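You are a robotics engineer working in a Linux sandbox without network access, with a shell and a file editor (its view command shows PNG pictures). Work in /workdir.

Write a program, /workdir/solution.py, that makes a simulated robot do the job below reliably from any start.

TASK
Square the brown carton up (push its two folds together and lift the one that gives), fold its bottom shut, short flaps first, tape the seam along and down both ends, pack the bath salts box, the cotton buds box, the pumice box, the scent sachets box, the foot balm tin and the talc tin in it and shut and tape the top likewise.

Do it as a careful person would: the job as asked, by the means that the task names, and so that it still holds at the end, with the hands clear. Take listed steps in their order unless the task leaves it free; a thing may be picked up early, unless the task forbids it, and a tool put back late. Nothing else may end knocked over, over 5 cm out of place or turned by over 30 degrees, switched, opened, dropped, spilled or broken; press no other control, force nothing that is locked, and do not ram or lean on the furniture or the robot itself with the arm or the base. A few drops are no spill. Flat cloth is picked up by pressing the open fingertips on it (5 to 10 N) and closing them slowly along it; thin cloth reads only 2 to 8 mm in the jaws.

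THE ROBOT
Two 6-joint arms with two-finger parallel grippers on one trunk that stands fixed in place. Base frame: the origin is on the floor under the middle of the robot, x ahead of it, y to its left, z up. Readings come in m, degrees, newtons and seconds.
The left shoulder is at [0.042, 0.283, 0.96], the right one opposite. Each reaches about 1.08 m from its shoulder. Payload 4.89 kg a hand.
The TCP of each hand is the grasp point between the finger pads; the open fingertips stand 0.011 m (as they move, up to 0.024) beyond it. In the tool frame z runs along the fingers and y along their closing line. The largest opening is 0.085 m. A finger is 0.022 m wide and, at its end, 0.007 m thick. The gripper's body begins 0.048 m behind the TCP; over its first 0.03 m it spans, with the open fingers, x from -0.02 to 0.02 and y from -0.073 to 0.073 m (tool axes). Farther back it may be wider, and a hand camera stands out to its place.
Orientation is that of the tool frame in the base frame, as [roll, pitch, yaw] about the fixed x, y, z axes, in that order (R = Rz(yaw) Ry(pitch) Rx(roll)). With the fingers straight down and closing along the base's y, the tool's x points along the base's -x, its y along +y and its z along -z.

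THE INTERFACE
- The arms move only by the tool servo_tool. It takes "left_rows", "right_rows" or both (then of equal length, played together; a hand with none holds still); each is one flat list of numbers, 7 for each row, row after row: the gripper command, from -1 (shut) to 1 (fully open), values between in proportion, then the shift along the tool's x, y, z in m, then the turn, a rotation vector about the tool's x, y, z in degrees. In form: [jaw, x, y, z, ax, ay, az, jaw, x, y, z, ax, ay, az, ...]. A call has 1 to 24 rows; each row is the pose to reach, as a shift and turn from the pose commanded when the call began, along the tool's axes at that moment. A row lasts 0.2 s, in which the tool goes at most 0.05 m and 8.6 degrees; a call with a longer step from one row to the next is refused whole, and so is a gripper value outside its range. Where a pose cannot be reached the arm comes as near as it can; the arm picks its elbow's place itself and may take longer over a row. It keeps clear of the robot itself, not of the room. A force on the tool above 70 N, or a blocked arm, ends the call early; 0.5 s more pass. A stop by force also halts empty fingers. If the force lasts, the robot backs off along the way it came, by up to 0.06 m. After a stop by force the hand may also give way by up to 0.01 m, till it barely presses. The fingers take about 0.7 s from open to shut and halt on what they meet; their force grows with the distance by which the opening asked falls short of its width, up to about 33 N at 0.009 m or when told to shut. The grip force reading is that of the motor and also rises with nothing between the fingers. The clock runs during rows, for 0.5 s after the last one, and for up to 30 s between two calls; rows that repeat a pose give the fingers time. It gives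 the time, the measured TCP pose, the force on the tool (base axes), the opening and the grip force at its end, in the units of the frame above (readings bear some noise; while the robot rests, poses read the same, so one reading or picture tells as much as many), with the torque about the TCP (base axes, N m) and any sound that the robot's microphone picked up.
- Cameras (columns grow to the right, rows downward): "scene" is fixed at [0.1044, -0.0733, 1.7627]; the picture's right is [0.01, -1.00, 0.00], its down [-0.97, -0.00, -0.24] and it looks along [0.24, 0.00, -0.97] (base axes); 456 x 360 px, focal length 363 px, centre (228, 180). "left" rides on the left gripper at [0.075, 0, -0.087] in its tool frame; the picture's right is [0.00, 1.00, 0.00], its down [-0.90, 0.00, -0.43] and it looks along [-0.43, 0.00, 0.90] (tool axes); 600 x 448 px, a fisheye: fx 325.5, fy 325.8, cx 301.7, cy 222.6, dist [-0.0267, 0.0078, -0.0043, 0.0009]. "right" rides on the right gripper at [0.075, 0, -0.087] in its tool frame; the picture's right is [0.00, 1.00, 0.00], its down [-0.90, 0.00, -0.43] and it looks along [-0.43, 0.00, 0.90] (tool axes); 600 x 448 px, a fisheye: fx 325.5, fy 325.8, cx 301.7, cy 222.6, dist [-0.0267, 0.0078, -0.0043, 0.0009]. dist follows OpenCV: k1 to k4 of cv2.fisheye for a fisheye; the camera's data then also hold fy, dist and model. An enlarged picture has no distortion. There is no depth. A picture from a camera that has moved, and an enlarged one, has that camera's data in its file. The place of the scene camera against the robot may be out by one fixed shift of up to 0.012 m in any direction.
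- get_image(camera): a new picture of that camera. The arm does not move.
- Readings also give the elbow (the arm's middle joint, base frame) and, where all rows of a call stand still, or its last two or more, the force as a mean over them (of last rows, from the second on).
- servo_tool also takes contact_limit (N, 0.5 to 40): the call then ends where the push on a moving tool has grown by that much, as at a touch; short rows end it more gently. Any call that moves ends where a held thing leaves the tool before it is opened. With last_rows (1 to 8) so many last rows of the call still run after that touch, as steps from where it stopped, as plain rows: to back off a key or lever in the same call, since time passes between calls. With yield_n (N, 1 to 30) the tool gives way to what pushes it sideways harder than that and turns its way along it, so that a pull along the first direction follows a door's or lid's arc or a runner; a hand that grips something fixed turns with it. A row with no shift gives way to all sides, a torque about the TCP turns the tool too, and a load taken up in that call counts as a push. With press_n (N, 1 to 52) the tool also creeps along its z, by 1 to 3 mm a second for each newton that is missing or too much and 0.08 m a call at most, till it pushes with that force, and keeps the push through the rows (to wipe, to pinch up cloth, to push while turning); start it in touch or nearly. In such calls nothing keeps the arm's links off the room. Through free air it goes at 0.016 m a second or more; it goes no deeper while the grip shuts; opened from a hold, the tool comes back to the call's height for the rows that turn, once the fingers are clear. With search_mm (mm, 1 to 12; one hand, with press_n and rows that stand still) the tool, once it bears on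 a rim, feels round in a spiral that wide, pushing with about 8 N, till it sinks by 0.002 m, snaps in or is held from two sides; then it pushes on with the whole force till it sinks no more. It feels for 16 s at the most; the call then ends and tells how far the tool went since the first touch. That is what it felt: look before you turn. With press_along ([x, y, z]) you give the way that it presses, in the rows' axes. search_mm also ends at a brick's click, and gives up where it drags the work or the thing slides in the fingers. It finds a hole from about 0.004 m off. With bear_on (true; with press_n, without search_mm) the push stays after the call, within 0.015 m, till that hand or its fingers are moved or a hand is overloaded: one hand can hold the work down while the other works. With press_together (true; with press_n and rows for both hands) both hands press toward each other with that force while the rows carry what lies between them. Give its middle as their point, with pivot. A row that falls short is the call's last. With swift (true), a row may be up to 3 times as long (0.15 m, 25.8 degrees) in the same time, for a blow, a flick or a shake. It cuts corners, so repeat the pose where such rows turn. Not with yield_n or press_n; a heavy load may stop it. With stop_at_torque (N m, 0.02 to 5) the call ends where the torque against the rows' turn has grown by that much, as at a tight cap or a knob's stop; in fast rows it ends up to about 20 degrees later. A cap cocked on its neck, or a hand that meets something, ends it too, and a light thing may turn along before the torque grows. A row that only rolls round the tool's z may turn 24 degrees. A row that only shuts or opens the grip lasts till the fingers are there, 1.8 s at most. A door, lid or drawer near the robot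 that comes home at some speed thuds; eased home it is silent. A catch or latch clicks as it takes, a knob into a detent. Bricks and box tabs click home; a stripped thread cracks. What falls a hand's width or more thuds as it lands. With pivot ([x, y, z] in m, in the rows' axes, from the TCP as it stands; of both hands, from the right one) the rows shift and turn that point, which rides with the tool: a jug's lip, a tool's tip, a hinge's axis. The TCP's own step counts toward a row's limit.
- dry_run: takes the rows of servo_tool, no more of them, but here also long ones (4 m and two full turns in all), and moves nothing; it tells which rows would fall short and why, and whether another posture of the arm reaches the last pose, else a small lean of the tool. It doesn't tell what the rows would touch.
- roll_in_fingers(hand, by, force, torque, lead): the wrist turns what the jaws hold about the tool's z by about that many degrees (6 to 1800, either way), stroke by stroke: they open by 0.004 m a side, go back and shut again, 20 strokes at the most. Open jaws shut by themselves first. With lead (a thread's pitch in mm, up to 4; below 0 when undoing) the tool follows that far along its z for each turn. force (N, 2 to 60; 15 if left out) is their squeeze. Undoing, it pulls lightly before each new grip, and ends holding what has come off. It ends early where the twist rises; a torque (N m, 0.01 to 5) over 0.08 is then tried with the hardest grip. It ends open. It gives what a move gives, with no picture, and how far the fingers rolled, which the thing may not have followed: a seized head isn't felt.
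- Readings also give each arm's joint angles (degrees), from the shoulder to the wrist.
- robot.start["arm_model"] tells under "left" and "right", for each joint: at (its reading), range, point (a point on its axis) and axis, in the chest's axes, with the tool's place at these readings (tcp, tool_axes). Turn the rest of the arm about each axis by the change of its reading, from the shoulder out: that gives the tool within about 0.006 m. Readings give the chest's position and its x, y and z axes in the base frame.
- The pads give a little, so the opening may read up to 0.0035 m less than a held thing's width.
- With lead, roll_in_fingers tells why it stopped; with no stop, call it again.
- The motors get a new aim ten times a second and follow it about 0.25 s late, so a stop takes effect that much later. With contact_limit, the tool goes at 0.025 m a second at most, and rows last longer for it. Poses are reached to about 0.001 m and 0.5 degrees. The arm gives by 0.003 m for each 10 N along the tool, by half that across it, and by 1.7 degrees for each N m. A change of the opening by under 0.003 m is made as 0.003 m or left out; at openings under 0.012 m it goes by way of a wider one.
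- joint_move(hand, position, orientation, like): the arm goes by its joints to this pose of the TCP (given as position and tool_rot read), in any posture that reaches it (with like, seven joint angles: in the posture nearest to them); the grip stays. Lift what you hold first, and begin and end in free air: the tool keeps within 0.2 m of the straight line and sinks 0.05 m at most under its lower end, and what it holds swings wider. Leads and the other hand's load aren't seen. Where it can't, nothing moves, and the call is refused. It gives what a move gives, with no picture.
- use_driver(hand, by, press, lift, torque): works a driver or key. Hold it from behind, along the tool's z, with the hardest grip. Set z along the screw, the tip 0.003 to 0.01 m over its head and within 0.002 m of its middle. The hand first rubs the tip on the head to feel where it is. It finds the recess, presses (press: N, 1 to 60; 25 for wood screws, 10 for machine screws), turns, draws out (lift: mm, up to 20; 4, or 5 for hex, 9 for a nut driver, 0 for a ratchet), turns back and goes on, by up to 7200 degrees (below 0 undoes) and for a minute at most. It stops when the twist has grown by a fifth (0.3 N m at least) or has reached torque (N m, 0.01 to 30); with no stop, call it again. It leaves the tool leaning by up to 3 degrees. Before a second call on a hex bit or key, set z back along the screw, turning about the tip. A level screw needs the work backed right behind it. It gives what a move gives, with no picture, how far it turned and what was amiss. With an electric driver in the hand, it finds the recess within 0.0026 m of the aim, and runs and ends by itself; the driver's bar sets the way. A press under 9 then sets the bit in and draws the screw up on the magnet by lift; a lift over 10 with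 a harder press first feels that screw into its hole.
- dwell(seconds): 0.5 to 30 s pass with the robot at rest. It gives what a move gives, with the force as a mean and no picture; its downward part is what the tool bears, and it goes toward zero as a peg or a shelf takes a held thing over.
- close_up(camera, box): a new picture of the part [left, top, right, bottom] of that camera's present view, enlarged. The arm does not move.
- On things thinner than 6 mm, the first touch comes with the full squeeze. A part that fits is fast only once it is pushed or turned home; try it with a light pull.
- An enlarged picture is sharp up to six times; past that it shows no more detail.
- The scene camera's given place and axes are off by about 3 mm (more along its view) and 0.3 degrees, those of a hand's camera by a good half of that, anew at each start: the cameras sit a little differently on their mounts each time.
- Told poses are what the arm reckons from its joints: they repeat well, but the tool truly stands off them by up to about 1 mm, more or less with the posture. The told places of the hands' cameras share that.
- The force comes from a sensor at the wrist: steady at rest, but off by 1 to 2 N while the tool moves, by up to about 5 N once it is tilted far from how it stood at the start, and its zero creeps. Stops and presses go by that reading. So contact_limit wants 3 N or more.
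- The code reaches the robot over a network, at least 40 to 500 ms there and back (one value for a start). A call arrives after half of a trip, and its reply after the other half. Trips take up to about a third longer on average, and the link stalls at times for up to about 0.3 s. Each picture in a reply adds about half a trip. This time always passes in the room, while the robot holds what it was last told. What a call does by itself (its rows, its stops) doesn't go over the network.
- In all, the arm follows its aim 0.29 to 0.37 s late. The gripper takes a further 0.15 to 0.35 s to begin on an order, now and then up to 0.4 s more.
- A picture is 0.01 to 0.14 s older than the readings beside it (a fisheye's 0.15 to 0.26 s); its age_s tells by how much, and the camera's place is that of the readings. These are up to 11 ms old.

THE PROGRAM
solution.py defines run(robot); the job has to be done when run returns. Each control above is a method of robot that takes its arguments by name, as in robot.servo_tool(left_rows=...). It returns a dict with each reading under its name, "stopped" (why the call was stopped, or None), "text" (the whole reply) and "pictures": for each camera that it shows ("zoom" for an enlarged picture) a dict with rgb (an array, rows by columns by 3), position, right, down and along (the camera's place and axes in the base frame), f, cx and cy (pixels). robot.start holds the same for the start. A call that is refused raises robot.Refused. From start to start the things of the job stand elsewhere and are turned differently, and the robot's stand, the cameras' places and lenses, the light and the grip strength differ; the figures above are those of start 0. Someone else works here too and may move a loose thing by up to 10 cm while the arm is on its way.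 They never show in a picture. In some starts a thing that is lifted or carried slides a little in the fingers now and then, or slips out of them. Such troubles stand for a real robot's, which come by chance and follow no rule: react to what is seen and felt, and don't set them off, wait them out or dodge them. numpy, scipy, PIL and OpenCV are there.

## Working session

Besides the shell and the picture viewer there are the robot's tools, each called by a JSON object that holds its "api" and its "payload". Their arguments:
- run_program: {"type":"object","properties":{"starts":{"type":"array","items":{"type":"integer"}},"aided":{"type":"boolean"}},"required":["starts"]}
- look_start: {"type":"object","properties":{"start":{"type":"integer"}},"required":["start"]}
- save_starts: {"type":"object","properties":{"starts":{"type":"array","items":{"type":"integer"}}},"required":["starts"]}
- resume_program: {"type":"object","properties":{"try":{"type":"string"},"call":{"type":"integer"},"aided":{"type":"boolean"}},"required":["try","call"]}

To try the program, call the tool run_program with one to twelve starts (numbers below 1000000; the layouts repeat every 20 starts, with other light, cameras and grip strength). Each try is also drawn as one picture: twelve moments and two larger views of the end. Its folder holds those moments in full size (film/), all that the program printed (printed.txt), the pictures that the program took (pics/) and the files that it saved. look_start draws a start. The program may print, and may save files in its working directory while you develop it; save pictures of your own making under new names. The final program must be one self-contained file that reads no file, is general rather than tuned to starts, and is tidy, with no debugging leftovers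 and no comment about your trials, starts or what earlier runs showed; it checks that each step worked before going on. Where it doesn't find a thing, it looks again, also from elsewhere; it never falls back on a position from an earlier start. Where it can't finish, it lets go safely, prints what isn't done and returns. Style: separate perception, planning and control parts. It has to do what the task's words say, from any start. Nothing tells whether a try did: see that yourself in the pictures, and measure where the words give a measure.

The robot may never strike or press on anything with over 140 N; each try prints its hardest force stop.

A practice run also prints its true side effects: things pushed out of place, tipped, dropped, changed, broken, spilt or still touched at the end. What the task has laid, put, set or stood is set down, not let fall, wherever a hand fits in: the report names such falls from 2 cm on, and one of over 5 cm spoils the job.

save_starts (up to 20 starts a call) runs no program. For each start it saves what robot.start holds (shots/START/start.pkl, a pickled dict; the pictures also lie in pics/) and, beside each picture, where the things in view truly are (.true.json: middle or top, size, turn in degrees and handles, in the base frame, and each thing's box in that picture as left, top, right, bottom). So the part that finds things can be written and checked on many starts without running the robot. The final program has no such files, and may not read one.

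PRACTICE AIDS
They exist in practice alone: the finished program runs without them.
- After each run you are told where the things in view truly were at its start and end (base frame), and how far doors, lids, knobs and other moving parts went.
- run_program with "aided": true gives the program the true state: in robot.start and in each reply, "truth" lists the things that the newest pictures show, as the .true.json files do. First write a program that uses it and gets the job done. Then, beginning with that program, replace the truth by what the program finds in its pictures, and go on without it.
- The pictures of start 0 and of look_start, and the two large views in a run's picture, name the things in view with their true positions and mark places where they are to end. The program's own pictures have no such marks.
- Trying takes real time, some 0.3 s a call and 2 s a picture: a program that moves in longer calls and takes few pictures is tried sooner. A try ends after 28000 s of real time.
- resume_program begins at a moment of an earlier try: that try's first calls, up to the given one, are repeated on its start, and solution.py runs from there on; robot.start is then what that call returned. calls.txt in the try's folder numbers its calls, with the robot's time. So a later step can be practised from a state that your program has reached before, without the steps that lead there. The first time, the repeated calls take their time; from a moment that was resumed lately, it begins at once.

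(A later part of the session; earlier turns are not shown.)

```bash
cd /workdir && sed -n 1,340p src/s8_job.py
```

```text
# ======================================================================================
# Control: looking
# ======================================================================================

CARTON, TRIES = "carton", 3
MOVED = 0.014   # shift from which a thing counts as moved


class Scene:
    """What is known of the things, and the looking that keeps it up to date."""

    def __init__(self, rig):
        self.rig, self.board, self.carton = rig, None, None
        self.doubts = []        # the states in which the carton was before moves whose outcome is not yet seen
        self.frames = {}        # of the rigid things that lie on the board
        self.places = {}        # where they lay at first
        self.camera_error = 0 * Z       # of the scene camera's place

    def boxes(self, *without):
        if self.board is None:
            return [Box(pose((0.8, 0, BOARD_Z)), np.array([0.6, 1.0, 0.28]))]
        boxes = [box for name, frame in self.frames.items() if name not in without for box in rigid_boxes(name, frame)]
        if self.carton and CARTON not in without:
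            boxes += [carton.box() for carton in (self.carton, *self.doubts)]
        return behind(self.board, self.places.values()) + boxes

    def nearer_hand(self, frame):
        return "left" if (np.linalg.inv(self.board) @ frame)[1, 3] > 0 else "right"

    def expect(self, carton):
        self.carton, self.doubts = carton, self.doubts + [self.carton]

    def view(self, camera):
        view = self.rig.view(camera, self.board)
        view.origin -= self.camera_error * (camera == "scene")
        return view

    def look(self, targets, distance, used, facing=None):
        """Pictures of a point for each hand, from directions that are not yet in used."""
        goals = dict.fromkeys(HANDS, PARKED)
        for hand, target in targets.items():
            other = Arm(OTHER[hand], goals[OTHER[hand]][None], MOST_OPEN)
            face = facing[hand] if facing else Z
            goals[hand], sight = viewpoint(hand, self.rig.joints(hand), target, face, distance, used, self.boxes(), other)
            used.append(sight)
        self.rig.travel(goals, self.boxes(), dict.fromkeys(targets, MOST_OPEN))
        return [self.view(hand) for hand in targets]

    def survey(self):
        """Find the board and everything on it."""
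        self.rig.play([{hand: moved(key, max(0.0, 1.12 - key.tool[2, 3]) * Z) for hand, key in self.rig.aim.items()}])
        self.rig.travel(dict.fromkeys(HANDS, PARKED), self.boxes())
        overview = self.rig.view("scene", None)
        flat = search_flat([overview], pose((0.6, 0.1, BOARD_Z)), (0.45, 0.65)).thing
        self.board = find_board([overview], flat).thing
        overview.balance(self.board)
        self.frames[FLAT] = flat
        views = self.scan([])
        self.board = find_rigid(views, BOARD_FACES, DARK, around(self.board, acrosses=(-0.08, -0.04, 0, 0.04, 0.08))).thing
        for name in RIGID:
            found = search(self.sifted(views, name), self.board, name)
            self.frames[name] = found.thing
            if found.support < SURE:
                self.locate(name)
        self.places = dict(self.frames)
        error = flat[:3, 3] - self.frames[FLAT][:3, 3]
        self.camera_error = error * (np.linalg.norm(error) < 0.025)

    def scan(self, used):
        """Pictures of both halves of the board."""
        ends = {hand: apply(self.board, [0.27 * SIDE[hand] * Y])[0] for hand in HANDS}
        return self.look(ends, 0.42, used) + self.look(ends, 0.42, used)

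    def inspect(self, name, frame, used):
        """Look closely for a rigid thing at a likely place. Gives the pictures, if it is found."""
        target = frame[:3, 3]
        if name == FLAT:
            views = self.look(dict.fromkeys(HANDS, target), 0.42, used)
        else:
            hand = self.nearer_hand(frame)
            views = self.look({hand: target}, 0.36, used) + self.look({hand: target}, 0.36, used)
        found = self.seek(name, views, True)
        if found.support < SURE:
            return None
        self.frames[name] = giving_fold_ahead(views, found.thing) if name == FLAT else found.thing
        return views

    def locate(self, name):
        """Find a rigid thing where it was last seen, or else anywhere on the board."""
        used = []
        for attempt in range(TRIES):
            likely = self.seek(name, self.scan(used), True).thing if attempt else self.frames[name]
            views = self.inspect(name, likely, used[-2:])
            if views:
                return self.review(views)
        raise Setback(f"the {name} is not to be seen")

    def sifted(self, views, name):
        """The pictures without the other things, which could hide this one or be taken for it."""
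        faces = [apply(frame, block) for other, frame in self.frames.items() if other != name for block in RIGID[other].blocks]
        faces += [self.carton.faces()] if self.carton else []
        return [view.without(np.concatenate(faces)) for view in views] if name != FLAT else views

    def near(self, name, views):
        frame = self.frames[name]
        return find_rigid(self.sifted(views, name), rigid_faces(name, frame), RIGID[name].colour, [frame])

    def seek(self, name, views, fallen=False):
        return max(self.near(name, views), search(self.sifted(views, name), self.board, name, fallen), key=lambda found: found.merit)

    def review(self, views):
        """Have a close look at any thing that seems in some pictures to have been moved."""
        for name in [name for name in self.frames if name != FLAT]:
            near = self.near(name, views)
            found = self.seek(name, views) if near.merit < 0 else near
            if found.support > CERTAIN and found.merit > 0.15 and apart(self.frames[name], found.thing)[0] > MOVED:
                self.inspect(name, found.thing, [])

    def take_stock(self, *without):
        """Look for the carton, and for each thing that is not seen in its place."""
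        if self.carton:
            self.locate_carton()
        views = self.scan([])
        for name in [name for name in self.frames if name not in without]:
            if self.near(name, views).support < SURE:
                with suppress(Setback):
                    self.locate(name)

    def confirm(self, name, camera):
        """Check that a thing still lies there; a hand that hovers over it refines its place."""
        found = self.near(name, [self.view(camera)])
        if found.support < SURE or apart(self.frames[name], found.thing)[0] > MOVED:
            return False
        if camera in HANDS:
            self.frames[name] = found.thing
        return True

    def locate_carton(self):
        """Find the opened carton, which is as expected or else still as it was before. Gives the pictures."""
        used = []
        for wide in (False, True, True):
            views = self.look(dict.fromkeys(HANDS, self.carton.frame()[:3, 3]), 0.42 + 0.06 * wide, used)
            found = find_carton(views, self.carton, wide)
            found = max([found._replace(merit=found.merit + 0.7)] + [find_carton(views, carton, wide) for carton in self.doubts],
                        key=lambda found: found.merit)
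            if found.support > SURE:
                self.carton, self.doubts = found.thing, []
                self.review(views)
                return views
        raise Setback("the carton is not to be seen as it should be")

    def confirm_carton(self):
        """Check, with the hands about to touch it, that the carton still stands there and fits nowhere else better."""
        views = [self.view(camera) for camera in ("scene", *HANDS)]
        near = find_carton(views, self.carton)
        found = max(near._replace(merit=near.merit + 0.5), find_carton(views, self.carton, True), key=lambda found: found.merit)
        if found.support < SURE / 2 or apart(self.carton.frame(), found.thing.frame())[0] > MOVED:
            raise Setback("the carton has moved")

    def taped(self, views):
        """Whether the tape is seen on the seam and on both ends, in some pictures or in new ones."""
        mouth, used = self.carton.mouth(), []
        ends = {hand: -SIDE[hand] * mouth[:3, 0] for hand in HANDS}
        for _ in range(2):
            views = views + self.look({hand: mouth[:3, 3] + 0.07 * end for hand, end in ends.items()}, 0.34, used, ends)
            if min(tape_seen(views, self.carton)) > 0.8:
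                return True
        return False


# ======================================================================================
# Control: the job
# ======================================================================================

CLASP_FORCE, HOLD_FORCE, START_FORCE, TOP_FORCE, END_FORCE = 15.0, 24.0, 5.5, 6.5, 5.0
DRAG_FORCE = {FLAT: 7.0, GUN: 15.0}
AJAR = 48       # long flaps that were pressed shut and let go
FLAT_SKEW, USUAL_SKEW, MOST_SKEW = 88, 22, 32       # of the flat carton, of the opened one, and the most that a clasp takes out
Held = namedtuple("Held", "name hand put_back")


class Job:
    def __init__(self, robot):
        self.rig = Rig(robot)
        self.scene = Scene(self.rig)
        self.gun_grip = self.gauge = self.held = None
        self.homes = {}         # where the gun belongs, till it is seen to be back there
        self.fallen = None      # what has slipped out of the fingers, till it is found and set right
        self.packed = []

    def run(self):
        scene = self.scene
        steps = [("find the things", self.survey), ("square the carton up", self.square),
                 ("turn its bottom up", lambda: self.turn(180, self.closing_steps())),
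                 ("fold the bottom's short flaps", self.fold_short_flaps), ("fold the bottom's long flaps", self.fold_long_flaps),
                 ("tape the bottom", self.tape), ("put the tape gun back", lambda: self.set_right(GUN)),
                 ("turn the carton upright", lambda: self.turn(0, [self.packing_step()] + self.closing_steps())),
                 *[("pack the goods", self.pack_one)] * len(GOODS),
                 ("fold the top's short flaps", self.fold_short_flaps), ("fold the top's long flaps", self.fold_long_flaps),
                 ("tape the top", self.tape), ("put the tape gun back", lambda: self.set_right(GUN))]
        for index, (_, step) in enumerate(steps):
            trouble = self.attempt(step)
            if trouble:
                print(f"Stopped: {trouble}. Not done: " + "; ".join(dict(steps[index:])) + ".")
                print("Not packed: " + (", ".join(self.waiting()) or "nothing") + ".")
                break
        self.attempt(lambda: self.rig.travel(dict.fromkeys(HANDS, PARKED), scene.boxes()))

    def attempt(self, step):
        """Do a step, getting clear and looking anew after each setback. Gives the last trouble, if it failed."""
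        trouble = None
        for _ in range(TRIES + 1):
            try:
                self.empty_hands()
                if trouble and self.scene.places:
                    self.scene.take_stock(self.fallen)
                if self.fallen:
                    self.set_right(self.fallen)
                return step()
            except (Setback, self.rig.robot.Refused) as setback:
                trouble = str(setback)
                self.get_clear()
        return trouble

    def get_clear(self):
        """Take the hands off the work: first the one that holds something, while the other may keep the carton down."""
        rig = self.rig
        rig.settle(*HANDS)
        for hand in sorted(HANDS, key=lambda hand: rig.loads[hand] is None) * 3:
            balls = rig.arm(hand).balls[:, 17:]
            if min(box_gap(balls, self.scene.boxes()), level_room(balls)) < ENOUGH:
                shift = 0.08 * Z if rig.loads[hand] is not None else 0.05 * (Z - rig.tool(hand)[:3, 2])
                with suppress(Setback, rig.robot.Refused):
                    rig.back_off(hand, shift * rig.free_share(hand, shift))

    def empty_hands(self):
        """Put back what a hand holds; if it has slipped out, expect it under the hand."""
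        held = self.held
        if held and self.rig.holds(held.hand):
            held.put_back()
        elif held:
            self.fallen = held.name
            self.scene.frames[held.name] = pose((*self.rig.tool(held.hand)[:2, 3], BOARD_Z)) @ RIGID[held.name].rests[0]
            self.let_go(MOST_OPEN)

    def set_right(self, name):
        """Find a thing and bring it to lie as it should, the gun where it was taken from."""
        scene, self.fallen = self.scene, name
        for _ in range(2 * TRIES):
            scene.locate(name)
            frame = scene.frames[name]
            if upright(frame) and np.less(apart(self.homes.get(name, frame), frame), (0.03, 18)).all():
                self.fallen = None
                self.homes.pop(name, None)
                return
            if name == GUN and self.make_gun_room():
                self.take_gun()
                self.empty_hands()
            elif upright(frame):
                options = gun_options(self.gun_grip, frame)[:4]
                self.drag(GUN, plan_slide(frame, np.concatenate(GUN_BLOCKS), options, scene.board, scene.boxes(GUN)))
            else:
                self.tip_over(name, frame)
        raise Setback(f"the {name} does not come to lie as it should")

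    def tip_over(self, name, frame):
        rig, scene, hand = self.rig, self.scene, self.scene.nearer_hand(frame)
        landed = apply(tipping(name, frame, 90) @ frame, np.concatenate(RIGID[name].blocks))
        shift = plan_slide(pose(), landed, tipping_options(name, frame, hand), scene.board, scene.boxes(name))
        option = self.pick_option(pose(), tipping_options(name, frame, hand, shift), name)
        _, beside, pinch, tip, let_go, leave = self.approach(option, pose())
        if rig.play(beside, step=0.01, touch=6) or rig.play(pinch, rest=4) or rig.play(tip, step=0.01, touch=20):
            raise Setback(f"something is in the way at the {name}")
        rig.play(let_go, rest=3)
        rig.play(leave, step=0.01)

    # ---- Common moves

    def pick_option(self, frame, options, *handled, own=None):
        """The best option, given that the hands may come near the things that are handled."""
        option, room = choose(frame, options, self.scene.boxes(*handled), own)
        if room <= 0:
            raise Setback("the arms have no room")
        return option

    def approach(self, option, frame):
        """Travel to an option's first row, with an idle hand out of the way. Gives its phases in the base frame."""
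        openings = {hand: key.opening for hand, key in option.phases[0][0].items()}
        self.rig.travel({**dict.fromkeys(HANDS, PARKED), **first_joints(option, frame)}, self.scene.boxes(), openings, self.scene.board)
        return [within(frame, phase) for phase in option.phases]

    def come_beside(self, rows):
        if self.rig.play(rows, step=0.005, rest=2, touch=8):
            raise Setback("something is in the way beside the carton")
        self.scene.confirm_carton()

    def forces(self):
        return {hand: self.rig.force(hand) for hand in HANDS}

    def squeeze(self, free):
        """How hard the hands push toward each other, given what they read in free air."""
        inward = unit(self.rig.tool("right")[:3, 3] - self.rig.tool("left")[:3, 3])
        return np.mean([SIDE[hand] * (free[hand] - self.rig.force(hand)) @ inward for hand in HANDS])

    def take_up(self, name, hand, load, put_back):
        del self.scene.frames[name]
        self.held = Held(name, hand, put_back)
        self.rig.loads[hand], self.rig.on_edge = load, name == GUN

    def let_go(self, opening):
        hand, self.held = self.held.hand, None
        self.rig.loads[hand], self.rig.on_edge = None, False
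        self.rig.grip(hand, opening)

    def put_down(self, opening, rise):
        """Lower what is held till it is felt to stand, let go and rise."""
        rig, hand = self.rig, self.held.hand
        rig.play([{hand: moved(rig.aim[hand], -2 * HOVER * Z)}], step=0.002, touch=3.5)
        self.let_go(opening)
        rig.play([{hand: moved(rig.aim[hand], rise * Z)}], step=0.02)

    # ---- What the coming steps need

    def deepest_fold(self):
        """How far the short flaps can be bent in, so that they spring back no more than need be."""
        return 112 if self.packed else 142

    def closing_steps(self):
        boxes = self.scene.boxes(CARTON, *(GOODS if self.scene.carton.bottom[1] else ()))
        return [Step(MOUTH, [[short_flaps_option(0, self.deepest_fold())]], boxes), Step(MOUTH, [LONG_FLAPS_OPTIONS], boxes),
                Step(MOUTH @ STROKE, taping_parts(self.gun_grip), boxes, self.gun_step().spaces)]

    def gun_places(self):
        return [self.scene.frames[GUN], *self.homes.values()]

    def gun_step(self):
        spaces = [box for place in self.gun_places() for box in gun_hand_spaces(place) + rigid_boxes(GUN, place)]
        return Step(pose(), [], [], spaces)

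    def waiting(self):
```

```bash
cd /workdir && sed -n 341,700p src/s8_job.py
```

```text
        return [name for name in GOODS if name not in self.packed]

    def packing_step(self):
        waiting = self.waiting()
        elbow_room = [Box(box.frame, box.half + (0.08, 0.08, 0)) for name in waiting for box in rigid_boxes(name, self.scene.frames[name])]
        parts = [place_options(name, "right", self.packed + waiting[:index]) for index, name in enumerate(waiting)]
        return Step(pose(), parts, self.scene.boxes(CARTON), elbow_room)

    def turning_step(self, carton, sense):
        end = carton._replace(roll=carton.roll + sense)
        parts = [[carry_option(carton, end, {hand: style}) for style in clasp_styles(carton, sense, hand)] for hand in HANDS]
        return Step(np.linalg.inv(carton.frame()), parts, self.scene.boxes(CARTON))

    def make_way(self, steps):
        """Shift the carton if the first of the coming steps lacks room where it stands."""
        carton, scene = self.scene.carton, self.scene
        room = step_room([carton], steps[0])[0]
        if room < ENOUGH:
            _, place, styles = plan_carry(carton, carton, steps, scene.board, scene.boxes(CARTON), max(0.0, room + 0.003))
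            if place:
                self.carry(place, styles)

    # ---- The steps

    def survey(self):
        self.scene.survey()
        self.fit_gun_grip(FLAT)

    def square(self):
        scene = self.scene
        if scene.carton:
            return
        for attempt in range(TRIES + 1):
            scene.locate(FLAT)
            flat = scene.frames[FLAT]
            option = squaring_option(self.fold_hands(flat))
            shift = plan_slide(flat, FLAT_FACES, [option], scene.board, scene.boxes(FLAT))
            if attempt == TRIES or np.abs(shift).max() < 0.005 or choose(flat, [option], scene.boxes(FLAT))[1] >= ENOUGH:
                break
            self.drag(FLAT, shift)
        _, beside, *phases = self.approach(self.pick_option(flat, [option], FLAT), flat)
        if self.rig.play(beside, step=0.005, rest=2, touch=6) or not scene.confirm(FLAT, "scene"):
            raise Setback("the flat carton has moved")
        self.bend_up(flat, *phases)

    def square_again(self):
        """Bend up a carton that lies far out of square, or first make room for that."""
        rig, scene = self.rig, self.scene
        flat, opened = scene.carton.flat(), 90 - scene.carton.skew
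        option = squaring_option(self.fold_hands(flat), opened)
        if choose(flat, [option], scene.boxes(CARTON))[1] > 0:
            _, beside, *phases = self.approach(option, flat)
            self.come_beside(beside)
            return self.bend_up(flat, *phases)
        option = self.pick_option(flat, [shoving_option(self.fold_hands(flat)[0], opened)], CARTON)
        _, beside, push, leave = self.approach(option, flat)
        self.come_beside(beside)
        rig.play(push, step=0.006, touch=8)
        rig.play(leave)
        scene.locate_carton()

    def fold_hands(self, flat):
        """The hand at the fold that gives, and the other."""
        return HANDS if (np.linalg.inv(self.scene.board) @ flat)[1, 0] > 0 else HANDS[::-1]

    def bend_up(self, flat, push, lift, lower, leave):
        """Push the folds together and lift the one that gives."""
        rig, scene, free = self.rig, self.scene, self.forces()
        rig.play(push, step=0.005, rest=2)
        if not scene.carton and self.squeeze(free) < 3:
            raise Setback("the folds are not between the hands")
        roll = -90 * int(SIDE[self.fold_hands(flat)[0]])
        scene.frames.pop(FLAT, None)
        scene.carton = scene.carton or Carton.lying(flat, roll, FLAT_SKEW)
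        scene.expect(Carton.lying(flat, roll, USUAL_SKEW))
        rig.play(lift + lower)
        rig.play(leave, step=0.012)
        scene.locate_carton()

    def drag(self, name, shift):
        rig, frame = self.rig, self.scene.frames[name]
        option = self.pick_option(frame, drag_options(name, shift), name)
        _, [touch], _, _ = self.approach(option, frame)
        hand, = option.bends
        free = rig.force(hand)
        rig.play([raised(touch, 0.008)], step=0.015)
        if not rig.play([raised(touch, -0.008)], step=0.002, touch=4):
            raise Setback(f"the {name} is not felt")
        rig.bear(hand, DRAG_FORCE[name] + free[2])
        rig.play([{hand: moved(rig.aim[hand], frame[:3, :3] @ shift)}], step=0.006, rest=1)
        self.scene.frames[name] = frame @ pose(shift)
        rig.back_off(hand, 0.04 * Z)

    def turn(self, roll, steps):
        """Roll the carton about its seam, a quarter at a time, toward a place that suits the coming steps."""
        scene = self.scene
        for _ in range(5):
            carton = scene.carton
            missing = (roll - carton.roll) % 360
            if not missing:
                return
            if carton.skew > MOST_SKEW:
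                self.square_again()
                continue
            senses, plans = {90: (90,), 180: (90, -90), 270: (-90,)}[missing], []
            for sense in senses:
                end = carton._replace(roll=carton.roll + sense)
                coming = [self.turning_step(end, sense)] if missing == 180 else steps
                plans.append(plan_carry(carton, end, coming, scene.board, scene.boxes(CARTON)))
            _, place, styles = max(plans, key=lambda plan: plan[0])
            if place:
                self.carry(place, styles)
            else:
                self.make_way([self.turning_step(carton, senses[0])])
        raise Setback("there is no room to turn the carton, or it does not stay turned")

    def carry(self, end, styles):
        rig, scene, start = self.rig, self.scene, self.scene.carton
        count = int(max(abs(end.roll - start.roll) / 5, *np.divide(apart(start.frame(), end.frame()), (0.012, 4)))) + 1
        self.come_beside(self.approach(carry_option(start, end, styles), pose())[1])
        free, squeeze = self.forces(), 0.002
        for _ in range(7):
            _, _, hold, carry, lower, let_go, leave = carry_option(start, end, styles, squeeze, count).phases
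            rig.play(hold, step=0.005, rest=2)
            missing = CLASP_FORCE - self.squeeze(free)
            if abs(missing) < 3:
                break
            squeeze += 0.0002 * missing
        else:
            raise Setback("the carton is not between the hands")
        scene.expect(end)
        rig.play(carry)
        rig.play(lower, step=0.002)
        rig.play(let_go, step=0.006)
        rig.play(leave)
        scene.locate_carton()

    def fold_short_flaps(self):
        rig, scene = self.rig, self.scene
        self.make_way(self.closing_steps())
        carton, deepest = scene.carton, self.deepest_fold()
        option = short_flaps_option(-carton.skew if carton.roll % 360 else carton.skew, deepest)
        _, beside, fold, leave = self.approach(self.pick_option(carton.mouth(), [option], CARTON), carton.mouth())
        self.come_beside(beside)
        if rig.play(fold, touch=30):
            raise Setback("the short flaps jam")
        scene.expect(carton.folded(deepest * SPRING_BACK, 0)._replace(skew=0))
        rig.play(leave)
        scene.locate_carton()
        if not scene.carton.upper()[0]:
            raise Setback("the short flaps stand up again")

    def fold_long_flaps(self):
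        rig, scene = self.rig, self.scene
        self.make_way(self.closing_steps()[1:])
        carton = scene.carton
        option = self.pick_option(carton.mouth(), LONG_FLAPS_OPTIONS, CARTON, own=solid(MOUTH))
        _, keep, pinch, fold, cross, push, let_go, press, _ = self.approach(option, carton.mouth())
        scene.confirm_carton()
        if rig.play(keep, step=0.012, touch=35):
            raise Setback("the short flaps do not go down")
        rig.play(pinch, rest=4)
        jammed = rig.play(fold, step=0.01, touch=30) or rig.play(cross, step=0.02, rest=2)
        keeper, = press[0]
        free = rig.force(keeper)
        if jammed or rig.play(push, step=0.01, touch=30) or rig.play(let_go, step=0.02) or rig.play(press, step=0.01, touch=35):
            raise Setback("the long flaps jam")
        rig.bear(keeper, HOLD_FORCE + free[2])
        scene.expect(carton.folded(85, AJAR))
        rig.back_off(keeper, 0.08 * Z)
        scene.locate_carton()
        if not scene.carton.upper()[1]:
            raise Setback("the long flaps stand up again")

    def tape(self):
        scene = self.scene
        if scene.carton.upper()[1] < 90:
            self.set_right(GUN)
            self.fit_gun_grip(CARTON)
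            self.make_way(self.closing_steps()[2:])
            frame = scene.carton.mouth() @ STROKE
            _, holders, braces = taping_parts(self.gun_grip)
            holder, brace = (self.pick_option(frame, options, CARTON, GUN, own=solid(MOUTH)) for options in (holders, braces))
            self.take_gun()
            self.lay_strip(frame, holder, brace)
            self.empty_hands()
        views = scene.locate_carton()
        if scene.carton.upper()[1] < 90 or not scene.taped(views):
            scene.carton = scene.carton.folded(85, AJAR)
            raise Setback("the tape does not cover the seam and both ends")

    def fit_gun_grip(self, *without):
        self.gun_grip, room = plan_gun_grip(self.gun_places(), self.scene.boxes(GUN, *without))
        return room

    def make_gun_room(self):
        """Shift the carton if it is in the way; tells whether the hand can now take the gun."""
        self.make_way([self.gun_step()])
        return self.fit_gun_grip() > 0

    def take_gun(self):
        rig, scene = self.rig, self.scene
        option = self.pick_option(scene.frames[GUN], gun_options(self.gun_grip, scene.frames[GUN]), GUN)
        self.approach(option, scene.frames[GUN])
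        if not scene.confirm(GUN, "left"):
            raise Setback("the gun has moved")
        place = scene.frames[GUN]
        _, at, tip, lifted = (within(place, phase) for phase in option.phases)
        rig.play([{"left": moved(at[0]["left"], 0.03 * place[:3, 2])}], step=0.02)
        if rig.play(at, step=0.005, touch=8):
            raise Setback("something is in the way at the gun's handle")
        rig.grip("left", 0.0)
        view = View(rig.picture("left"))
        self.gauge = Gauge(view, rig.tool("left") @ self.gun_grip)
        if abs(rig.opening("left") - HANDLE_WIDTH) > 0.003 or self.gauge.slide(view)[0, 3] > MOVED:
            rig.grip("left", 0.055)
            raise Setback("the handle is not well in the fingers")
        home = self.homes.setdefault(GUN, place)
        self.take_up(GUN, "left", option.load, lambda: self.put_gun_down(filter(upright, (home, place))))
        rig.play(tip)
        rig.play(lifted, step=0.015)

    def gun_as_held(self):
        """The gun's frame in the hand, with any slide since it was taken."""
        return self.gun_grip @ self.gauge.slide(View(self.rig.picture("left")))

    def put_gun_down(self, places):
        """Lay the gun at the first of some places that the arm has room for."""
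        rig, scene = self.rig, self.scene
        ways = [(place, *choose(place, gun_options(grip, place), scene.boxes()))
                for grip, place in product((self.gun_as_held(), self.gun_grip), places)]
        place, option, _ = max(ways, key=lambda way: min(way[2], 0.001))
        _, _, tip, lifted = option.phases
        tip = within(place, [raised(row, 0.003) for row in tip[::-1]])
        self.approach(option._replace(phases=[lifted]), place)
        rig.play(tip[:1], step=0.015)
        rig.play(tip)
        self.put_down(0.055, 0.07)
        scene.frames[GUN] = place

    def hold_down(self, frame, key):
        """Bring the right hand down on the flaps and leave it pressing."""
        free = self.rig.force("right")
        if self.rig.play(within(frame, [{"right": key}]), step=0.012, touch=35):
            raise Setback("the flaps do not go down")
        self.rig.bear("right", HOLD_FORCE + free[2])

    def lay_strip(self, frame, holder, brace):
        """One strip, from low on the first end wall over the seam and down the other end wall."""
        rig, scene = self.rig, self.scene
        self.approach(holder, frame)
        roller = Roller(rig, frame, self.gun_as_held())
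        if np.greater(apart(self.gun_grip, roller.in_hand), (0.02, 9)).any():
            raise Setback("the gun has slid too far in the fingers")
        scene.confirm_carton()
        self.hold_down(frame, holder.style)
        roller.land(FIRST_WALL[0], START_FORCE * X)
        roller.press(FIRST_WALL, START_FORCE * X)
        roller.go(FIRST_CORNER)
        roller.land(EARLY_SEAM[0], -TOP_FORCE * Z)
        roller.press(EARLY_SEAM, -TOP_FORCE * Z)
        rig.back_off("right", 0.06 * Z)
        ready, shut = moved(brace.style, 0.05 * Z), scene.carton.folded(90, 90)
        rig.travel({"right": inverse("right", frame @ ready.tool, brace.bends["right"])},
                   scene.boxes(CARTON) + [shut.box()], {"right": ready.opening})
        self.hold_down(frame, brace.style)
        roller.press(LATE_SEAM, -TOP_FORCE * Z)
        roller.go(SECOND_CORNER[:1], rest=2)
        roller.in_hand = roller.in_hand @ pose(X * difference(roller.in_hand, self.gun_as_held())[0])
        roller.offset = roller.offset * X
        roller.go(SECOND_CORNER)
        roller.land(SECOND_WALL[0], -END_FORCE * X)
        roller.press(SECOND_WALL, -END_FORCE * X)
        roller.go(TEARING, touch=None)
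        scene.expect(shut)
        rig.back_off("right", 0.05 * Z)

    def packing_plan(self, name):
        scene = self.scene
        return plan_packing(name, scene.frames[name], scene.carton, self.packed, scene.boxes(CARTON, name))

    def pack_one(self):
        """Pack the next good that the fingers have room to take."""
        rig, scene = self.rig, self.scene
        self.make_way([self.packing_step()])
        name = max(self.waiting(), key=lambda name: (min(self.packing_plan(name)[2], 0.004), abs(slot(name, self.packed).side)))
        place, between = self.take_good(name), not slot(name, self.packed).side
        hand, = place.bends
        ready, low, over, _ = (moved(row[hand], opening=rig.aim[hand].opening) for [row] in self.approach(place, scene.carton.frame()))
        scene.confirm_carton()
        for shift in np.outer((0, 0.006, -0.006), scene.carton.frame()[:3, 0]):
            rig.play([{hand: moved(ready, shift + (rig.aim[hand].tool - ready.tool)[2, 3] * Z)}], step=0.005)
            rig.play([{hand: moved(low, shift)}], step=0.005, touch=5)
            short = (rig.aim[hand].tool - low.tool)[2, 3]
            if short < 0.005:
                break
            rig.back_off(hand, HOVER * Z)
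        else:
            raise Setback(f"the {name} does not go down into the carton")
        rig.play([{hand: moved(over, shift * between + 3 * short * Z)}], step=0.003, touch=5)
        if not rig.holds(hand):
            raise Setback(f"the {name} has slipped out of the fingers")
        self.put_down(GOODS[name].size[1] + 0.008, (ready.tool - low.tool)[2, 3])
        self.packed.append(name)

    def take_good(self, name):
        """Pick a good up; gives the option for placing it."""
        rig, scene, (_, width, height) = self.rig, self.scene, GOODS[name].size
        for _ in range(TRIES):
            pick, place, room = self.packing_plan(name)
            if room <= 0:
                raise Setback(f"there is no room to take the {name}")
            hand, = pick.bends
            self.approach(pick, scene.frames[name])
            if scene.confirm(name, hand):
                break
            self.set_right(name)
        else:
            raise Setback(f"the {name} does not stay in its place")
        home = scene.frames[name]
        ready, [at], _ = (within(home, phase) for phase in pick.phases)
        rig.play(ready + [raised(at, height)], step=0.02)
        if rig.play([at], step=0.005, touch=6):
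            raise Setback(f"something is in the way at the {name}")
        rig.grip(hand, width - 0.004)
        if not rig.holds(hand):
            rig.grip(hand, at[hand].opening)
            raise Setback(f"the {name} is not in the fingers")

        def put_back():
            self.approach(pick, home)
            rig.play([{hand: moved(at[hand], HOVER * Z, rig.aim[hand].opening)}], step=0.005, touch=5)
            self.put_down(at[hand].opening, 0.07)
            scene.frames[name] = home

        self.take_up(name, hand, carried(np.linalg.inv(pick.style.tool), good_balls(name)), put_back)
        rig.play([{hand: moved(rig.aim[hand], 0.07 * Z)}], step=0.015)
        return place


def run(robot):
    Job(robot).run()
```

```bash
cd /workdir && cat src/s5_moves.py
```

```text
# ======================================================================================
# Planning: the hand poses of each step, in the frame of the thing worked on
# ======================================================================================

Key = namedtuple("Key", "tool opening")

# One way to do a step. phases is a list of lists of rows; a row gives a Key for one hand or both.
# bends tells for each hand which way its wrist is bent, load what the left hand holds.
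Option = namedtuple("Option", "phases bends style load", defaults=(None, None))
UNBENT = {"left": 1, "right": 1}


def fingertips(point, back, camera_side, opening):
    """The hand with the middle of its fingertips at point, its wrist toward back."""
    z = -unit(back)
    x = unit(camera_side - z * (camera_side @ z))
    return Key(pose(point - z * finger_length(opening), np.column_stack([x, np.cross(z, x), z])), opening)


def leaning(out, angle):
    """The upright leant toward a level direction, and that direction dipped by as much."""
    return Z * cos(angle) + out * sin(angle), out * cos(angle) - Z * sin(angle)


def moved(key, shift=0 * Z, opening=None):
    return Key(pose(shift) @ key.tool, key.opening if opening is None else opening)


def raised(row, height):
    return {hand: moved(key, height * Z) for hand, key in row.items()}


def within(frame, rows):
    return [{hand: Key(frame @ key.tool, key.opening) for hand, key in row.items()} for row in rows]


# ---- The flat carton

CREASE = np.array([HALF_WIDTH - HALF_LENGTH, 0, CARD])      # between the two lower panels

# The angles of the long and the short lower panel to the board, and the squeeze on each fold.
# The creases spring back, so the carton is bent well past square.
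SQUARING = stages((0, 2, 0, 0.0035), (4, 10, 0, 0.003), (6, 22, 0, 0.001), (4, 30, 5, 0.001), (5, 33, 20, 0.001),
                  (7, 35, 40, 0.001), (4, 38, 52, 0.001), (6, 42, 68, 0.001), (6, 45, 85, 0.001), (2, 46, 89, 0.001))
LOWERING = stages((0, 46, 89, 0.001), (7, 38, 70, 0.001), (9, 20, 70, 0.001), (7, 6, 72, 0.001), (2, 3, 66, 0))
# A half-opened carton gives too easily to be lifted by its fold, so it stays on the board.
RIGHTING, RELAXING = stages((0, 0.3, 15, 0.002), (14, 0.3, 86, 0.002)), stages((0, 0.3, 86, 0.002), (4, 0.3, 66, 0))


def squaring_option(hands, opened=0):
    """The first hand takes the fold that gives: ready, beside, push, lift, lower, leave.

    opened is the angle at which the short panels already stand.
    """
    def row(long_angle, short_angle, squeeze):
        short_angle = max(short_angle, opened)
        giving = CREASE + 2 * HALF_LENGTH * (X * cos(long_angle) + Z * sin(long_angle))
        other = CREASE + 2 * HALF_WIDTH * (Z * sin(short_angle) - X * cos(short_angle))
        outward = unit(giving - other) * (CARD * sin((long_angle + short_angle) / 2) - squeeze)
        keys = []
        for fold, end, angle, below in ((giving + outward, X, short_angle, 0.0025),
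                                        (other - outward, -X, long_angle, 0.0015 + 0.01 * sin(opened))):
            back, out = leaning(end, max(0.0, angle - 70))
            keys.append(fingertips(fold + 0.011 * out - below * back, back, out, 0.051))
        return dict(zip(hands, keys))

    lift, lower = (SQUARING, LOWERING) if opened < 15 else (RIGHTING, RELAXING)
    touching, lowered = row(0.3, 0, 0), row(*lower[-1])
    beside = {hand: moved(touching[hand], 0.011 * end) for hand, end in zip(hands, (X, -X))}
    leave = [{hand: moved(lowered[hand], (out, 0, up)) for hand, (out, up) in zip(hands, shifts)}
             for shifts in (((0.015, 0), (-0.04, 0)), ((0.015, 0.06), (-0.06, 0.01)), ((0.015, 0.15), (-0.06, 0.06)))]
    return Option([[raised(beside, 0.06)], [beside], [row(0.3, 0, SQUARING[0][2])],
                   [row(*values) for values in lift], [row(*values) for values in lower], leave], UNBENT)


def shoving_option(hand, opened):
    """A hand pushes a half-opened carton away from what lies at the fold that gives: ready, beside, push, leave."""
    wall = CREASE + 2 * HALF_LENGTH * X + HALF_WIDTH * (Z * sin(opened) - X * cos(opened))
    key = fingertips(wall + (0.011 + CARD) * X, Z, X, 0.051)
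    return Option([[{hand: moved(key, (x, 0, z))}] for x, z in ((0.01, 0.09), (0.01, 0), (-0.055, 0), (-0.045, 0.09))], {hand: 1})


# ---- Carrying and turning the carton

def carrying(start, end, share, lift=0.0):
    """The carton's frame on its way between two resting places, which may lie a quarter roll apart."""
    first, last, roll = start.frame(), end.frame(), end.roll - start.roll
    frame = blend(first, last, share)
    if roll:
        frame[2, 3] = BOARD_Z + start.height() * cos(90 * share) + end.height() * sin(90 * share)
    return pose(lift * Z) @ frame @ turned(X, roll * share)


Clasp = namedtuple("Clasp", "roll lean camera bend")


def clasp(hand, style, gap):
    """A hand's fingertips on the middle of its end wall, in the carton's frame."""
    out = -SIDE[hand] * X
    back, under = (turned(X, style.roll)[:3, :3] @ way for way in leaning(out, style.lean))
    return fingertips(out * (HALF_LENGTH + CARD + gap) + 0.011 * under, back, style.camera * under, 0.055)


def clasp_option(styles, roll=0):
    """In the frame of a carton that has been rolled since it was clasped: ready, beside, in touch."""
    def row(gap):
        return within(turned(X, roll), [{hand: clasp(hand, style, gap) for hand, style in styles.items()}])[0]

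    return Option([[raised(row(0.035), 0.05)], [row(0.03)], [row(0)]], {hand: style.bend for hand, style in styles.items()}, styles)


def carry_option(start, end, styles, squeeze=0.0025, count=2):
    """In the base frame: ready, beside, clasp, carry in a number of rows, set down, let go, leave."""
    def at(share, lift=0.0):
        return within(carrying(start, end, share, lift), [{hand: clasp(hand, style, -squeeze) for hand, style in styles.items()}])

    first, last = clasp_option(styles), clasp_option(styles, end.roll - start.roll)
    carry = [at(share, 0.006)[0] for share in np.linspace(0, 1, count + 1)]
    return first._replace(phases=[within(start.frame(), phase) for phase in first.phases[:2]] + [at(0), carry, at(1)]
                          + [within(end.frame(), phase) for phase in last.phases[1::-1]])


def clasp_styles(carton, roll, hand):
    """The ways in which a hand can clasp the carton, clear of its flaps, to roll it by some angle."""
    walls = carried(np.linalg.inv(carton.frame()), surface(carton.faces()))
    styles = [Clasp(tilt - roll / 2, lean, camera, bend) for bend in (1, -1) for tilt in (0, -15, 15, -30, 30, -45, 45)
              for lean, camera in ((38, 1), (48, -1), (28, 1), (55, 1), (65, -1))]
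    return [style for style in styles if ball_gap(carried(clasp(hand, style, 0).tool, hand_balls(0.055)[:-12]), walls) > 0.006]


# ---- The flaps. These poses are given in the carton's mouth frame.

def flap_axes(out, angle):
    """The direction from a flap's crease to its edge, and that of its outer face."""
    return leaning(out, -angle)


def short_flaps_option(skew, deepest):
    """Both hands square the carton by its short flaps and fold them: ready, beside, fold, leave."""
    def row(angle, gap=0.0, turn=0.0):
        keys = {}
        for hand in HANDS:
            end = -SIDE[hand] * X
            out = turned(Z, turn)[:3, :3] @ end
            (along, normal), (back, side) = flap_axes(out, angle), leaning(out, 25)
            point = end * HALF_LENGTH - SHORT_DROP * Z + 0.062 * along + normal * (CARD / 2 + gap + 0.011 * abs(side @ normal))
            keys[hand] = fingertips(point, back, side, 0.0595)
        return keys

    fold = stages((0, 0, 0.01, skew), (2, 0, 0, skew), (3, 3, 0, skew), (4, 6, 0, 0), (round(deepest / 5), deepest, 0, 0))
    leave = [row(angle) for angle in np.arange(deepest, 55, -10)] + [raised(row(55, 0.01), 0.06)]
    return Option([[raised(row(0, 0.025, skew), 0.05)], [row(0, 0.025, skew)], [row(*values) for values in fold], leave], UNBENT)


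def long_flaps_option(pincher, first, keep_camera, push_camera, bend):
    """One hand keeps the short flaps down while the other folds a long flap by its end; the first
    then pushes the second long flap and presses both: ready, keep, pinch, fold, cross over, push,
    let go, press, leave. Its fingers barely span the short flaps, so they catch one after the other.
    """
    keeper, end = OTHER[pincher], -SIDE[pincher] * X

    def keep(height, shift=0.0, lean=0):
        point = -0.022 * first * Y + height * Z - shift * end
        return {keeper: fingertips(point, leaning(-end, lean)[0], keep_camera * Y, MOST_OPEN)}

    def pinch(angle, away=0.0, opening=0.0):
        along, normal = flap_axes(first * Y, angle)
        back = along * cos(60) + end * sin(60)
        centre = first * HALF_WIDTH * Y + normal * CARD / 2 + 0.061 * along + 0.103 * end + away * back
        return {pincher: fingertips(centre - finger_length(opening) * back, back, end, opening)}

    def push(angle, gap=0.0, up=0.0):
        along, normal = flap_axes(-first * Y, angle)
        point = -first * (HALF_WIDTH - 0.02) * Y + 0.055 * along + normal * (CARD + gap) + up * Z - 0.01 * end
        return {keeper: fingertips(point, Z, push_camera * X, 0.04)}

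    above, over = keep(0.1)[keeper], push(0, 0.015, 0.045)[keeper]
    cross = [{keeper: Key(blend(above.tool, over.tool, share), over.opening)} for share in (0.5, 1)]
    return Option([
        [{**keep(0.1, 0.007, 16), **pinch(0, 0.07, 0.04)}],
        [{**keep(0.06, 0.007, 16), **pinch(0, 0, 0.04)}, keep(0.028, 0.007, 16), keep(0.026, -0.006, 16), keep(0.012, -0.004), keep(-0.007)],
        [pinch(0)],
        [pinch(angle) for angle in range(5, 71, 5)],
        [keep(0.1)] + cross + [push(0, 0.015)],
        [push(0, 0.007)] + [push(angle) for angle in range(0, 71, 5)],
        [pinch(70, 0, 0.013)] * 3 + [pinch(70, 0.07, 0.013)],
        [push(angle) for angle in (75, 80, 85, 88, 90)],
        [push(90, 0, 0.08)]], {pincher: bend, keeper: 1}, (pincher, keeper))


LONG_FLAPS_OPTIONS = [long_flaps_option(*style) for style in product(HANDS, *[(1, -1)] * 4)]


# ---- The tape. Strokes run from the right hand's end to the left hand's; these poses are given in
# the mouth frame turned round, so that x runs with the stroke.

STROKE = turned(Z, 180)
STROKE_BEND, GUN_TIP = -1, 65
WALL_AT, TOP_AT = HALF_LENGTH + CARD + ROLLER_RADIUS, CARD + ROLLER_RADIUS    # the roller's middle in touch
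LEG, WALL_TOP, TOP_START, HAND_OVER, TOP_END = 0.056, -0.014, -0.099, -0.055, 0.107
START_SLOPE, TOP_SLOPE, LATE_SLOPE, END_SLOPE = 48, 63, 75, 159
GIVE_ALONG, GIVE_ACROSS = 0.0003, 0.002    # m/N at the roller, along and across its line to the grip
GUN_BALLS = np.array([(x, GUN_GRIP[1], 0, 0.017) for x in np.linspace(-0.14, -0.04, 5)]
                     + [(*(GUN_ROLL + 0.028 * (X * cos(a) + Y * sin(a))), 0.032) for a in range(0, 360, 60)]
                     + [(0.1, -0.03, 0, 0.03), (0.128, -0.04, 0, 0.029)])

# The roller's way: along, height, slope. Round a corner it goes clear, as it would catch in the creases.
FIRST_WALL = [(-WALL_AT, height, START_SLOPE) for height in (-LEG - 0.003, 0.005 - LEG, -0.028, -0.005)]
FIRST_CORNER = stages((0, -WALL_AT - 0.004, -0.003, START_SLOPE), (2, -WALL_AT - 0.003, 0.012, 54), (2, 0.005 - WALL_AT, 0.021, 60),
                      (2, TOP_START, TOP_AT + 0.007, TOP_SLOPE))
EARLY_SEAM = stages((0, TOP_START, TOP_AT, TOP_SLOPE), (2, HAND_OVER, TOP_AT, TOP_SLOPE))
LATE_SEAM = stages((0, HAND_OVER, TOP_AT, TOP_SLOPE), (6, 0.092, TOP_AT, 74), (1, TOP_END, TOP_AT, LATE_SLOPE))
SECOND_CORNER = stages((0, 0.109, TOP_AT + 0.004, 78), (4, 0.121, TOP_AT + 0.002, 105), (4, WALL_AT + 0.006, 0.005, 130),
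                       (4, WALL_AT + 0.006, WALL_TOP, END_SLOPE))
SECOND_WALL = stages((0, WALL_AT, WALL_TOP, END_SLOPE), (2, WALL_AT, -LEG, END_SLOPE))
TEARING = stages((0, WALL_AT + 0.005, -LEG, END_SLOPE), (4, WALL_AT + 0.03, -LEG, 135), (5, WALL_AT + 0.08, 0.03, 125))


def gun_in_hand(lean):
    """The gun's frame in the axes of a hand that took its handle, leaning toward the handle's end."""
    back, side = leaning(-X, lean)
    return np.linalg.inv(fingertips(GUN_GRIP - finger_length(0) * back, back, side, 0).tool)


def gun_hand_spaces(frame):
    """Where the hand goes to take the gun, and to tip it over if it stands on edge."""
    over = [] if upright(frame) else [placed(*apply(frame, [HANDLE])[0], yaw_of(frame)) @ pose(0.1 * Z)]
    return [Box(middle, np.array([0.085, 0.072, 0.13])) for middle in [frame @ pose(GUN_GRIP + (-0.03, 0, 0.1))] + over]


def gun_options(in_hand, frame):
    """For a gun that rests in a frame, given in that frame: ready, at the handle, tipped, lifted.

    The pads cannot hold the gun level by its handle, so it is tipped on its rim before it leaves the board.
    """
    def row(opening, height=0.0, share=0.0, yaw=0, back=0.0):
        tipped = placed(*(GUN_GRIP - share * back * X), share * yaw) @ turned(X, -share * GUN_TIP) @ pose(-GUN_GRIP)
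        height += max(0.0, -GUN_LEVEL - apply(tipped, [GUN_RIM])[0, 2])
        return {"left": Key(pose(height * Z) @ tipped @ np.linalg.inv(in_hand), opening)}

    if upright(frame):
        ways = (0, 0), (25, 0), (25, 0.06), (50, 0), (50, 0.06), (25, 0.11), (50, 0.09), (70, 0.06), (50, 0.15), (-40, 0), (100, 0), (-80, 0)
        ends = [[[row(0.0, 0.0, share, *way) for share in np.linspace(0, 1, 16)], [row(0.0, 0.07, 1, *way)]] for way in ways]
    else:
        ends = [[[row(0.0)], [{"left": moved(row(0.0)["left"], 0.07 * frame[2, :3])}]]]
    return [Option([[row(0.055, 0.07)], [row(0.055)], *end], {"left": bend}, None, carried(in_hand, GUN_BALLS))
            for bend in (1, -1) for end in ends]


def gun_axes(slope):
    """slope is the angle by which the gun points below the direction of the stroke."""
    return np.column_stack([X * cos(slope) - Z * sin(slope), -X * sin(slope) - Z * cos(slope), Y])


def rolling(in_hand, along, height, slope, push=0 * Z):
    """The left hand with the gun's roller at a place on the seam's plane, pushing with a force."""
    gun = pose(X * along + Z * height, gun_axes(slope)) @ pose(-GUN_ROLLER)
    return {"left": Key(pose(gun_give(slope) @ push) @ gun @ np.linalg.inv(in_hand), 0.0)}


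def gun_give(slope):
    """How far the hand must go past the touch for each newton of push."""
    lever = gun_axes(slope) @ unit(GUN_ROLLER - GUN_GRIP)
    return GIVE_ACROSS * np.eye(3) + (GIVE_ALONG - GIVE_ACROSS) * np.outer(lever, lever)


def holding(along, across, heading, lean, camera, opening):
    """The right hand with the lowest edges of its fingertips on the shut flaps."""
    back, side = leaning(X * cos(heading) + Y * sin(heading), lean)
    return fingertips(np.array([along, across, CARD]) - 0.011 * side, back, camera * side, opening)


def taping_parts(in_hand):
    """Options for the gun's whole way, for the hand that holds both flaps down at first, and for
    the hand that holds the carton from beside the tape once that keeps them shut.
    """
    def gun(*places):
        return [rolling(in_hand, *place) for place in places]

    def helped(keys, rows):
        clear = [key for key in keys if box_gap(carried(key.tool, hand_balls(key.opening)[:-12]), [shut]) > 0.008]
        return [Option([[{**rows[0], "right": moved(key, 0.07 * Z)}], [{"right": moved(key, -0.007 * Z)}]] + [[row] for row in rows[1:]],
                       {"left": STROKE_BEND, "right": bend}, key, load) for key in clear for bend in (1, -1)]

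    load, shut = carried(in_hand, GUN_BALLS), Box(pose(-0.1 * Z), np.array([HALF_LENGTH + CARD, HALF_WIDTH + CARD, 0.1 + CARD]))
    before = gun((-WALL_AT - 0.03, -LEG, START_SLOPE), *FIRST_CORNER[::2], EARLY_SEAM[-1])
    after = before[-1:] + gun(LATE_SEAM[3], *SECOND_CORNER[::4], TEARING[0], TEARING[-1])
    holders = [holding(along + 0.04 * sin(heading), 0, heading, lean, camera, 0.082)
               for heading, along, lean, camera in product((0, -25, -45, -126), (0.06, 0.096), (0, 20, 35, 45), (1, -1))]
    braces = [holding(along, -0.067, heading, lean, camera, 0.013)
              for along, heading, lean, camera in product((-0.04, 0.03), (-60, -90, -120), (35, 50, 65), (1, -1))]
    return ([Option([[row] for row in before + after], {"left": STROKE_BEND}, None, load)],
            helped(holders, before), helped(braces, after))


# ---- The goods

HOVER = 0.01        # from this height a thing is set down by touch
Slot = namedtuple("Slot", "side place entry level")


def good_balls(name):
    length, width, height = GOODS[name].size
    return np.array([(x * (length - height) / 2, y * (width - height) / 2, height / 2, 0.7 * height) for x in (1, -1) for y in (1, -1)])


def good_grip(name, lean, camera):
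    """A hand round a good's width, in the good's frame."""
    _, width, height = GOODS[name].size
    back, side = leaning(X, lean)
    return fingertips((height - 0.022 + 0.007 * abs(sin(lean))) * Z, back, camera * side, width)


def pick_option(hand, grip, yaw, spare):
    """In the good's frame, with the fingers wider than it by spare: ready, round it, lifted."""
    key = Key(turned(Z, yaw) @ grip.tool, grip.opening + spare)
    return Option([[{hand: moved(key, height * Z)}] for height in (0.07, 0, 0.07)], {hand: 1}, grip)


def slot(name, packed):
    """Where a good goes after those packed so far.

    The first two stacks stand against the end walls, and the way in keeps off these.
    """
    order = list(dict.fromkeys(GOODS[each].stack for each in (*packed, name)))
    lengths = [max(good.size[0] for good in GOODS.values() if good.stack == stack) for stack in order]
    index = order.index(GOODS[name].stack)
    side = (-1, 1, 0)[index]
    place = side * (HALF_LENGTH - lengths[index] / 2) if side else (lengths[0] - lengths[1]) / 2
    level = sum(GOODS[each].size[2] for each in packed if GOODS[each].stack == GOODS[name].stack)
    return Slot(side, place, place - side * (0.015 if len(order) < 3 else 0.006), CARD - HALF_HEIGHT + level)


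def place_options(name, hand, packed):
    """In the carton's frame: ready, low, over its place, leave."""
    walls = [Box(pose(side * (half + 0.05) * axis + FLAP / 2 * Z), (0.15, 0.15, HALF_HEIGHT + FLAP / 2) - 0.1 * axis)
             for side in (1, -1) for half, axis in ((HALF_LENGTH - 0.002, X), (HALF_WIDTH, Y))]
    _, place, entry, level = slot(name, packed)
    low, top = level + HOVER, HALF_HEIGHT + FLAP + 0.03
    options = []
    for lean, camera in product(range(-36, 37, 12), (1, -1)):
        grip = good_grip(name, lean, camera)
        keys = [moved(grip, (x, 0, z)) for x, z in ((entry, top), (entry, low), (place, low), (place, top))]
        way = np.linspace(keys[3].tool, moved(keys[2], -HOVER * Z).tool, 6)
        if box_gap(carried(way, hand_balls(0.055)), walls).min() > 0.004:
            options.append(Option([[{hand: key}] for key in keys], {hand: 1}, grip))
    return options


# ---- Sliding things, and setting right those that have fallen

def drag_options(name, shift):
    """In the frame of the flat carton or of the gun, a hand pressed on it slides it: ready, touch, slide, leave."""
    point, options = CREASE + 2 * CARD * Z if name == FLAT else GUN_HUB, []
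    for hand, lean, way in product(HANDS, (0, 30), (X, -X, Y, -Y)):
        back, side = leaning(way, lean)
        start = fingertips(point + 0.011 * sin(lean) * Z, back, side, 0.051)
        keys = moved(start, 0.04 * Z), start, moved(start, shift), moved(start, shift + 0.04 * Z)
        options.append(Option([[{hand: key}] for key in keys], {hand: 1}))
    return options


def tipping(name, frame, angle):
    """The move, in the base frame, that tips a thing which stands on its side over the edge of its underside."""
    way = -frame[:3, 2]
    edge = (frame[:3, 3] + way * RIGID[name].rests[0][2, 3]) * (X + Y) + BOARD_Z * Z
    return pose(edge) @ turned(np.cross(Z, way), angle) @ pose(-edge)


def tipping_options(name, frame, hand, shift=0 * Z):
    """In the base frame, a hand pinches such a thing, slides it, and tips it past its balance:
    ready, round it, pinch, slide and tip, let go, leave.
    """
    width = 2 * HANDLE_HALF[2] if name == GUN else GOODS[name].size[2]
    point = apply(frame, [HANDLE])[0] - 0.008 * Z if name == GUN else apply(frame, [width / 2 * Z])[0]
    options, head = [], [Box(frame @ box.frame, box.half) for box in rigid_boxes(name, pose())[1:]]
    for bend, lean, camera in product((1, -1), (0, 25, -25), (1, -1)):
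        back, side = leaning(np.cross(Z, frame[:3, 2]), lean)
        pinch = fingertips(point, back, camera * side, 0.0 if name == GUN else width - 0.004)
        wide = moved(pinch, opening=width + 0.025)
        tip = [Key(pose(shift) @ tipping(name, frame, angle) @ pinch.tool, pinch.opening) for angle in range(0, 49, 6)]
        loose = moved(tip[-1], opening=width + 0.012)
        phases = [moved(wide, 0.08 * back)], [wide], [pinch], tip, [loose], [moved(loose, -0.07 * loose.tool[:3, 2])]
        if box_gap(carried(wide.tool, hand_balls(wide.opening)), head) > 0:
            options.append(Option([[{hand: key} for key in phase] for phase in phases], {hand: bend}))
    return options
```

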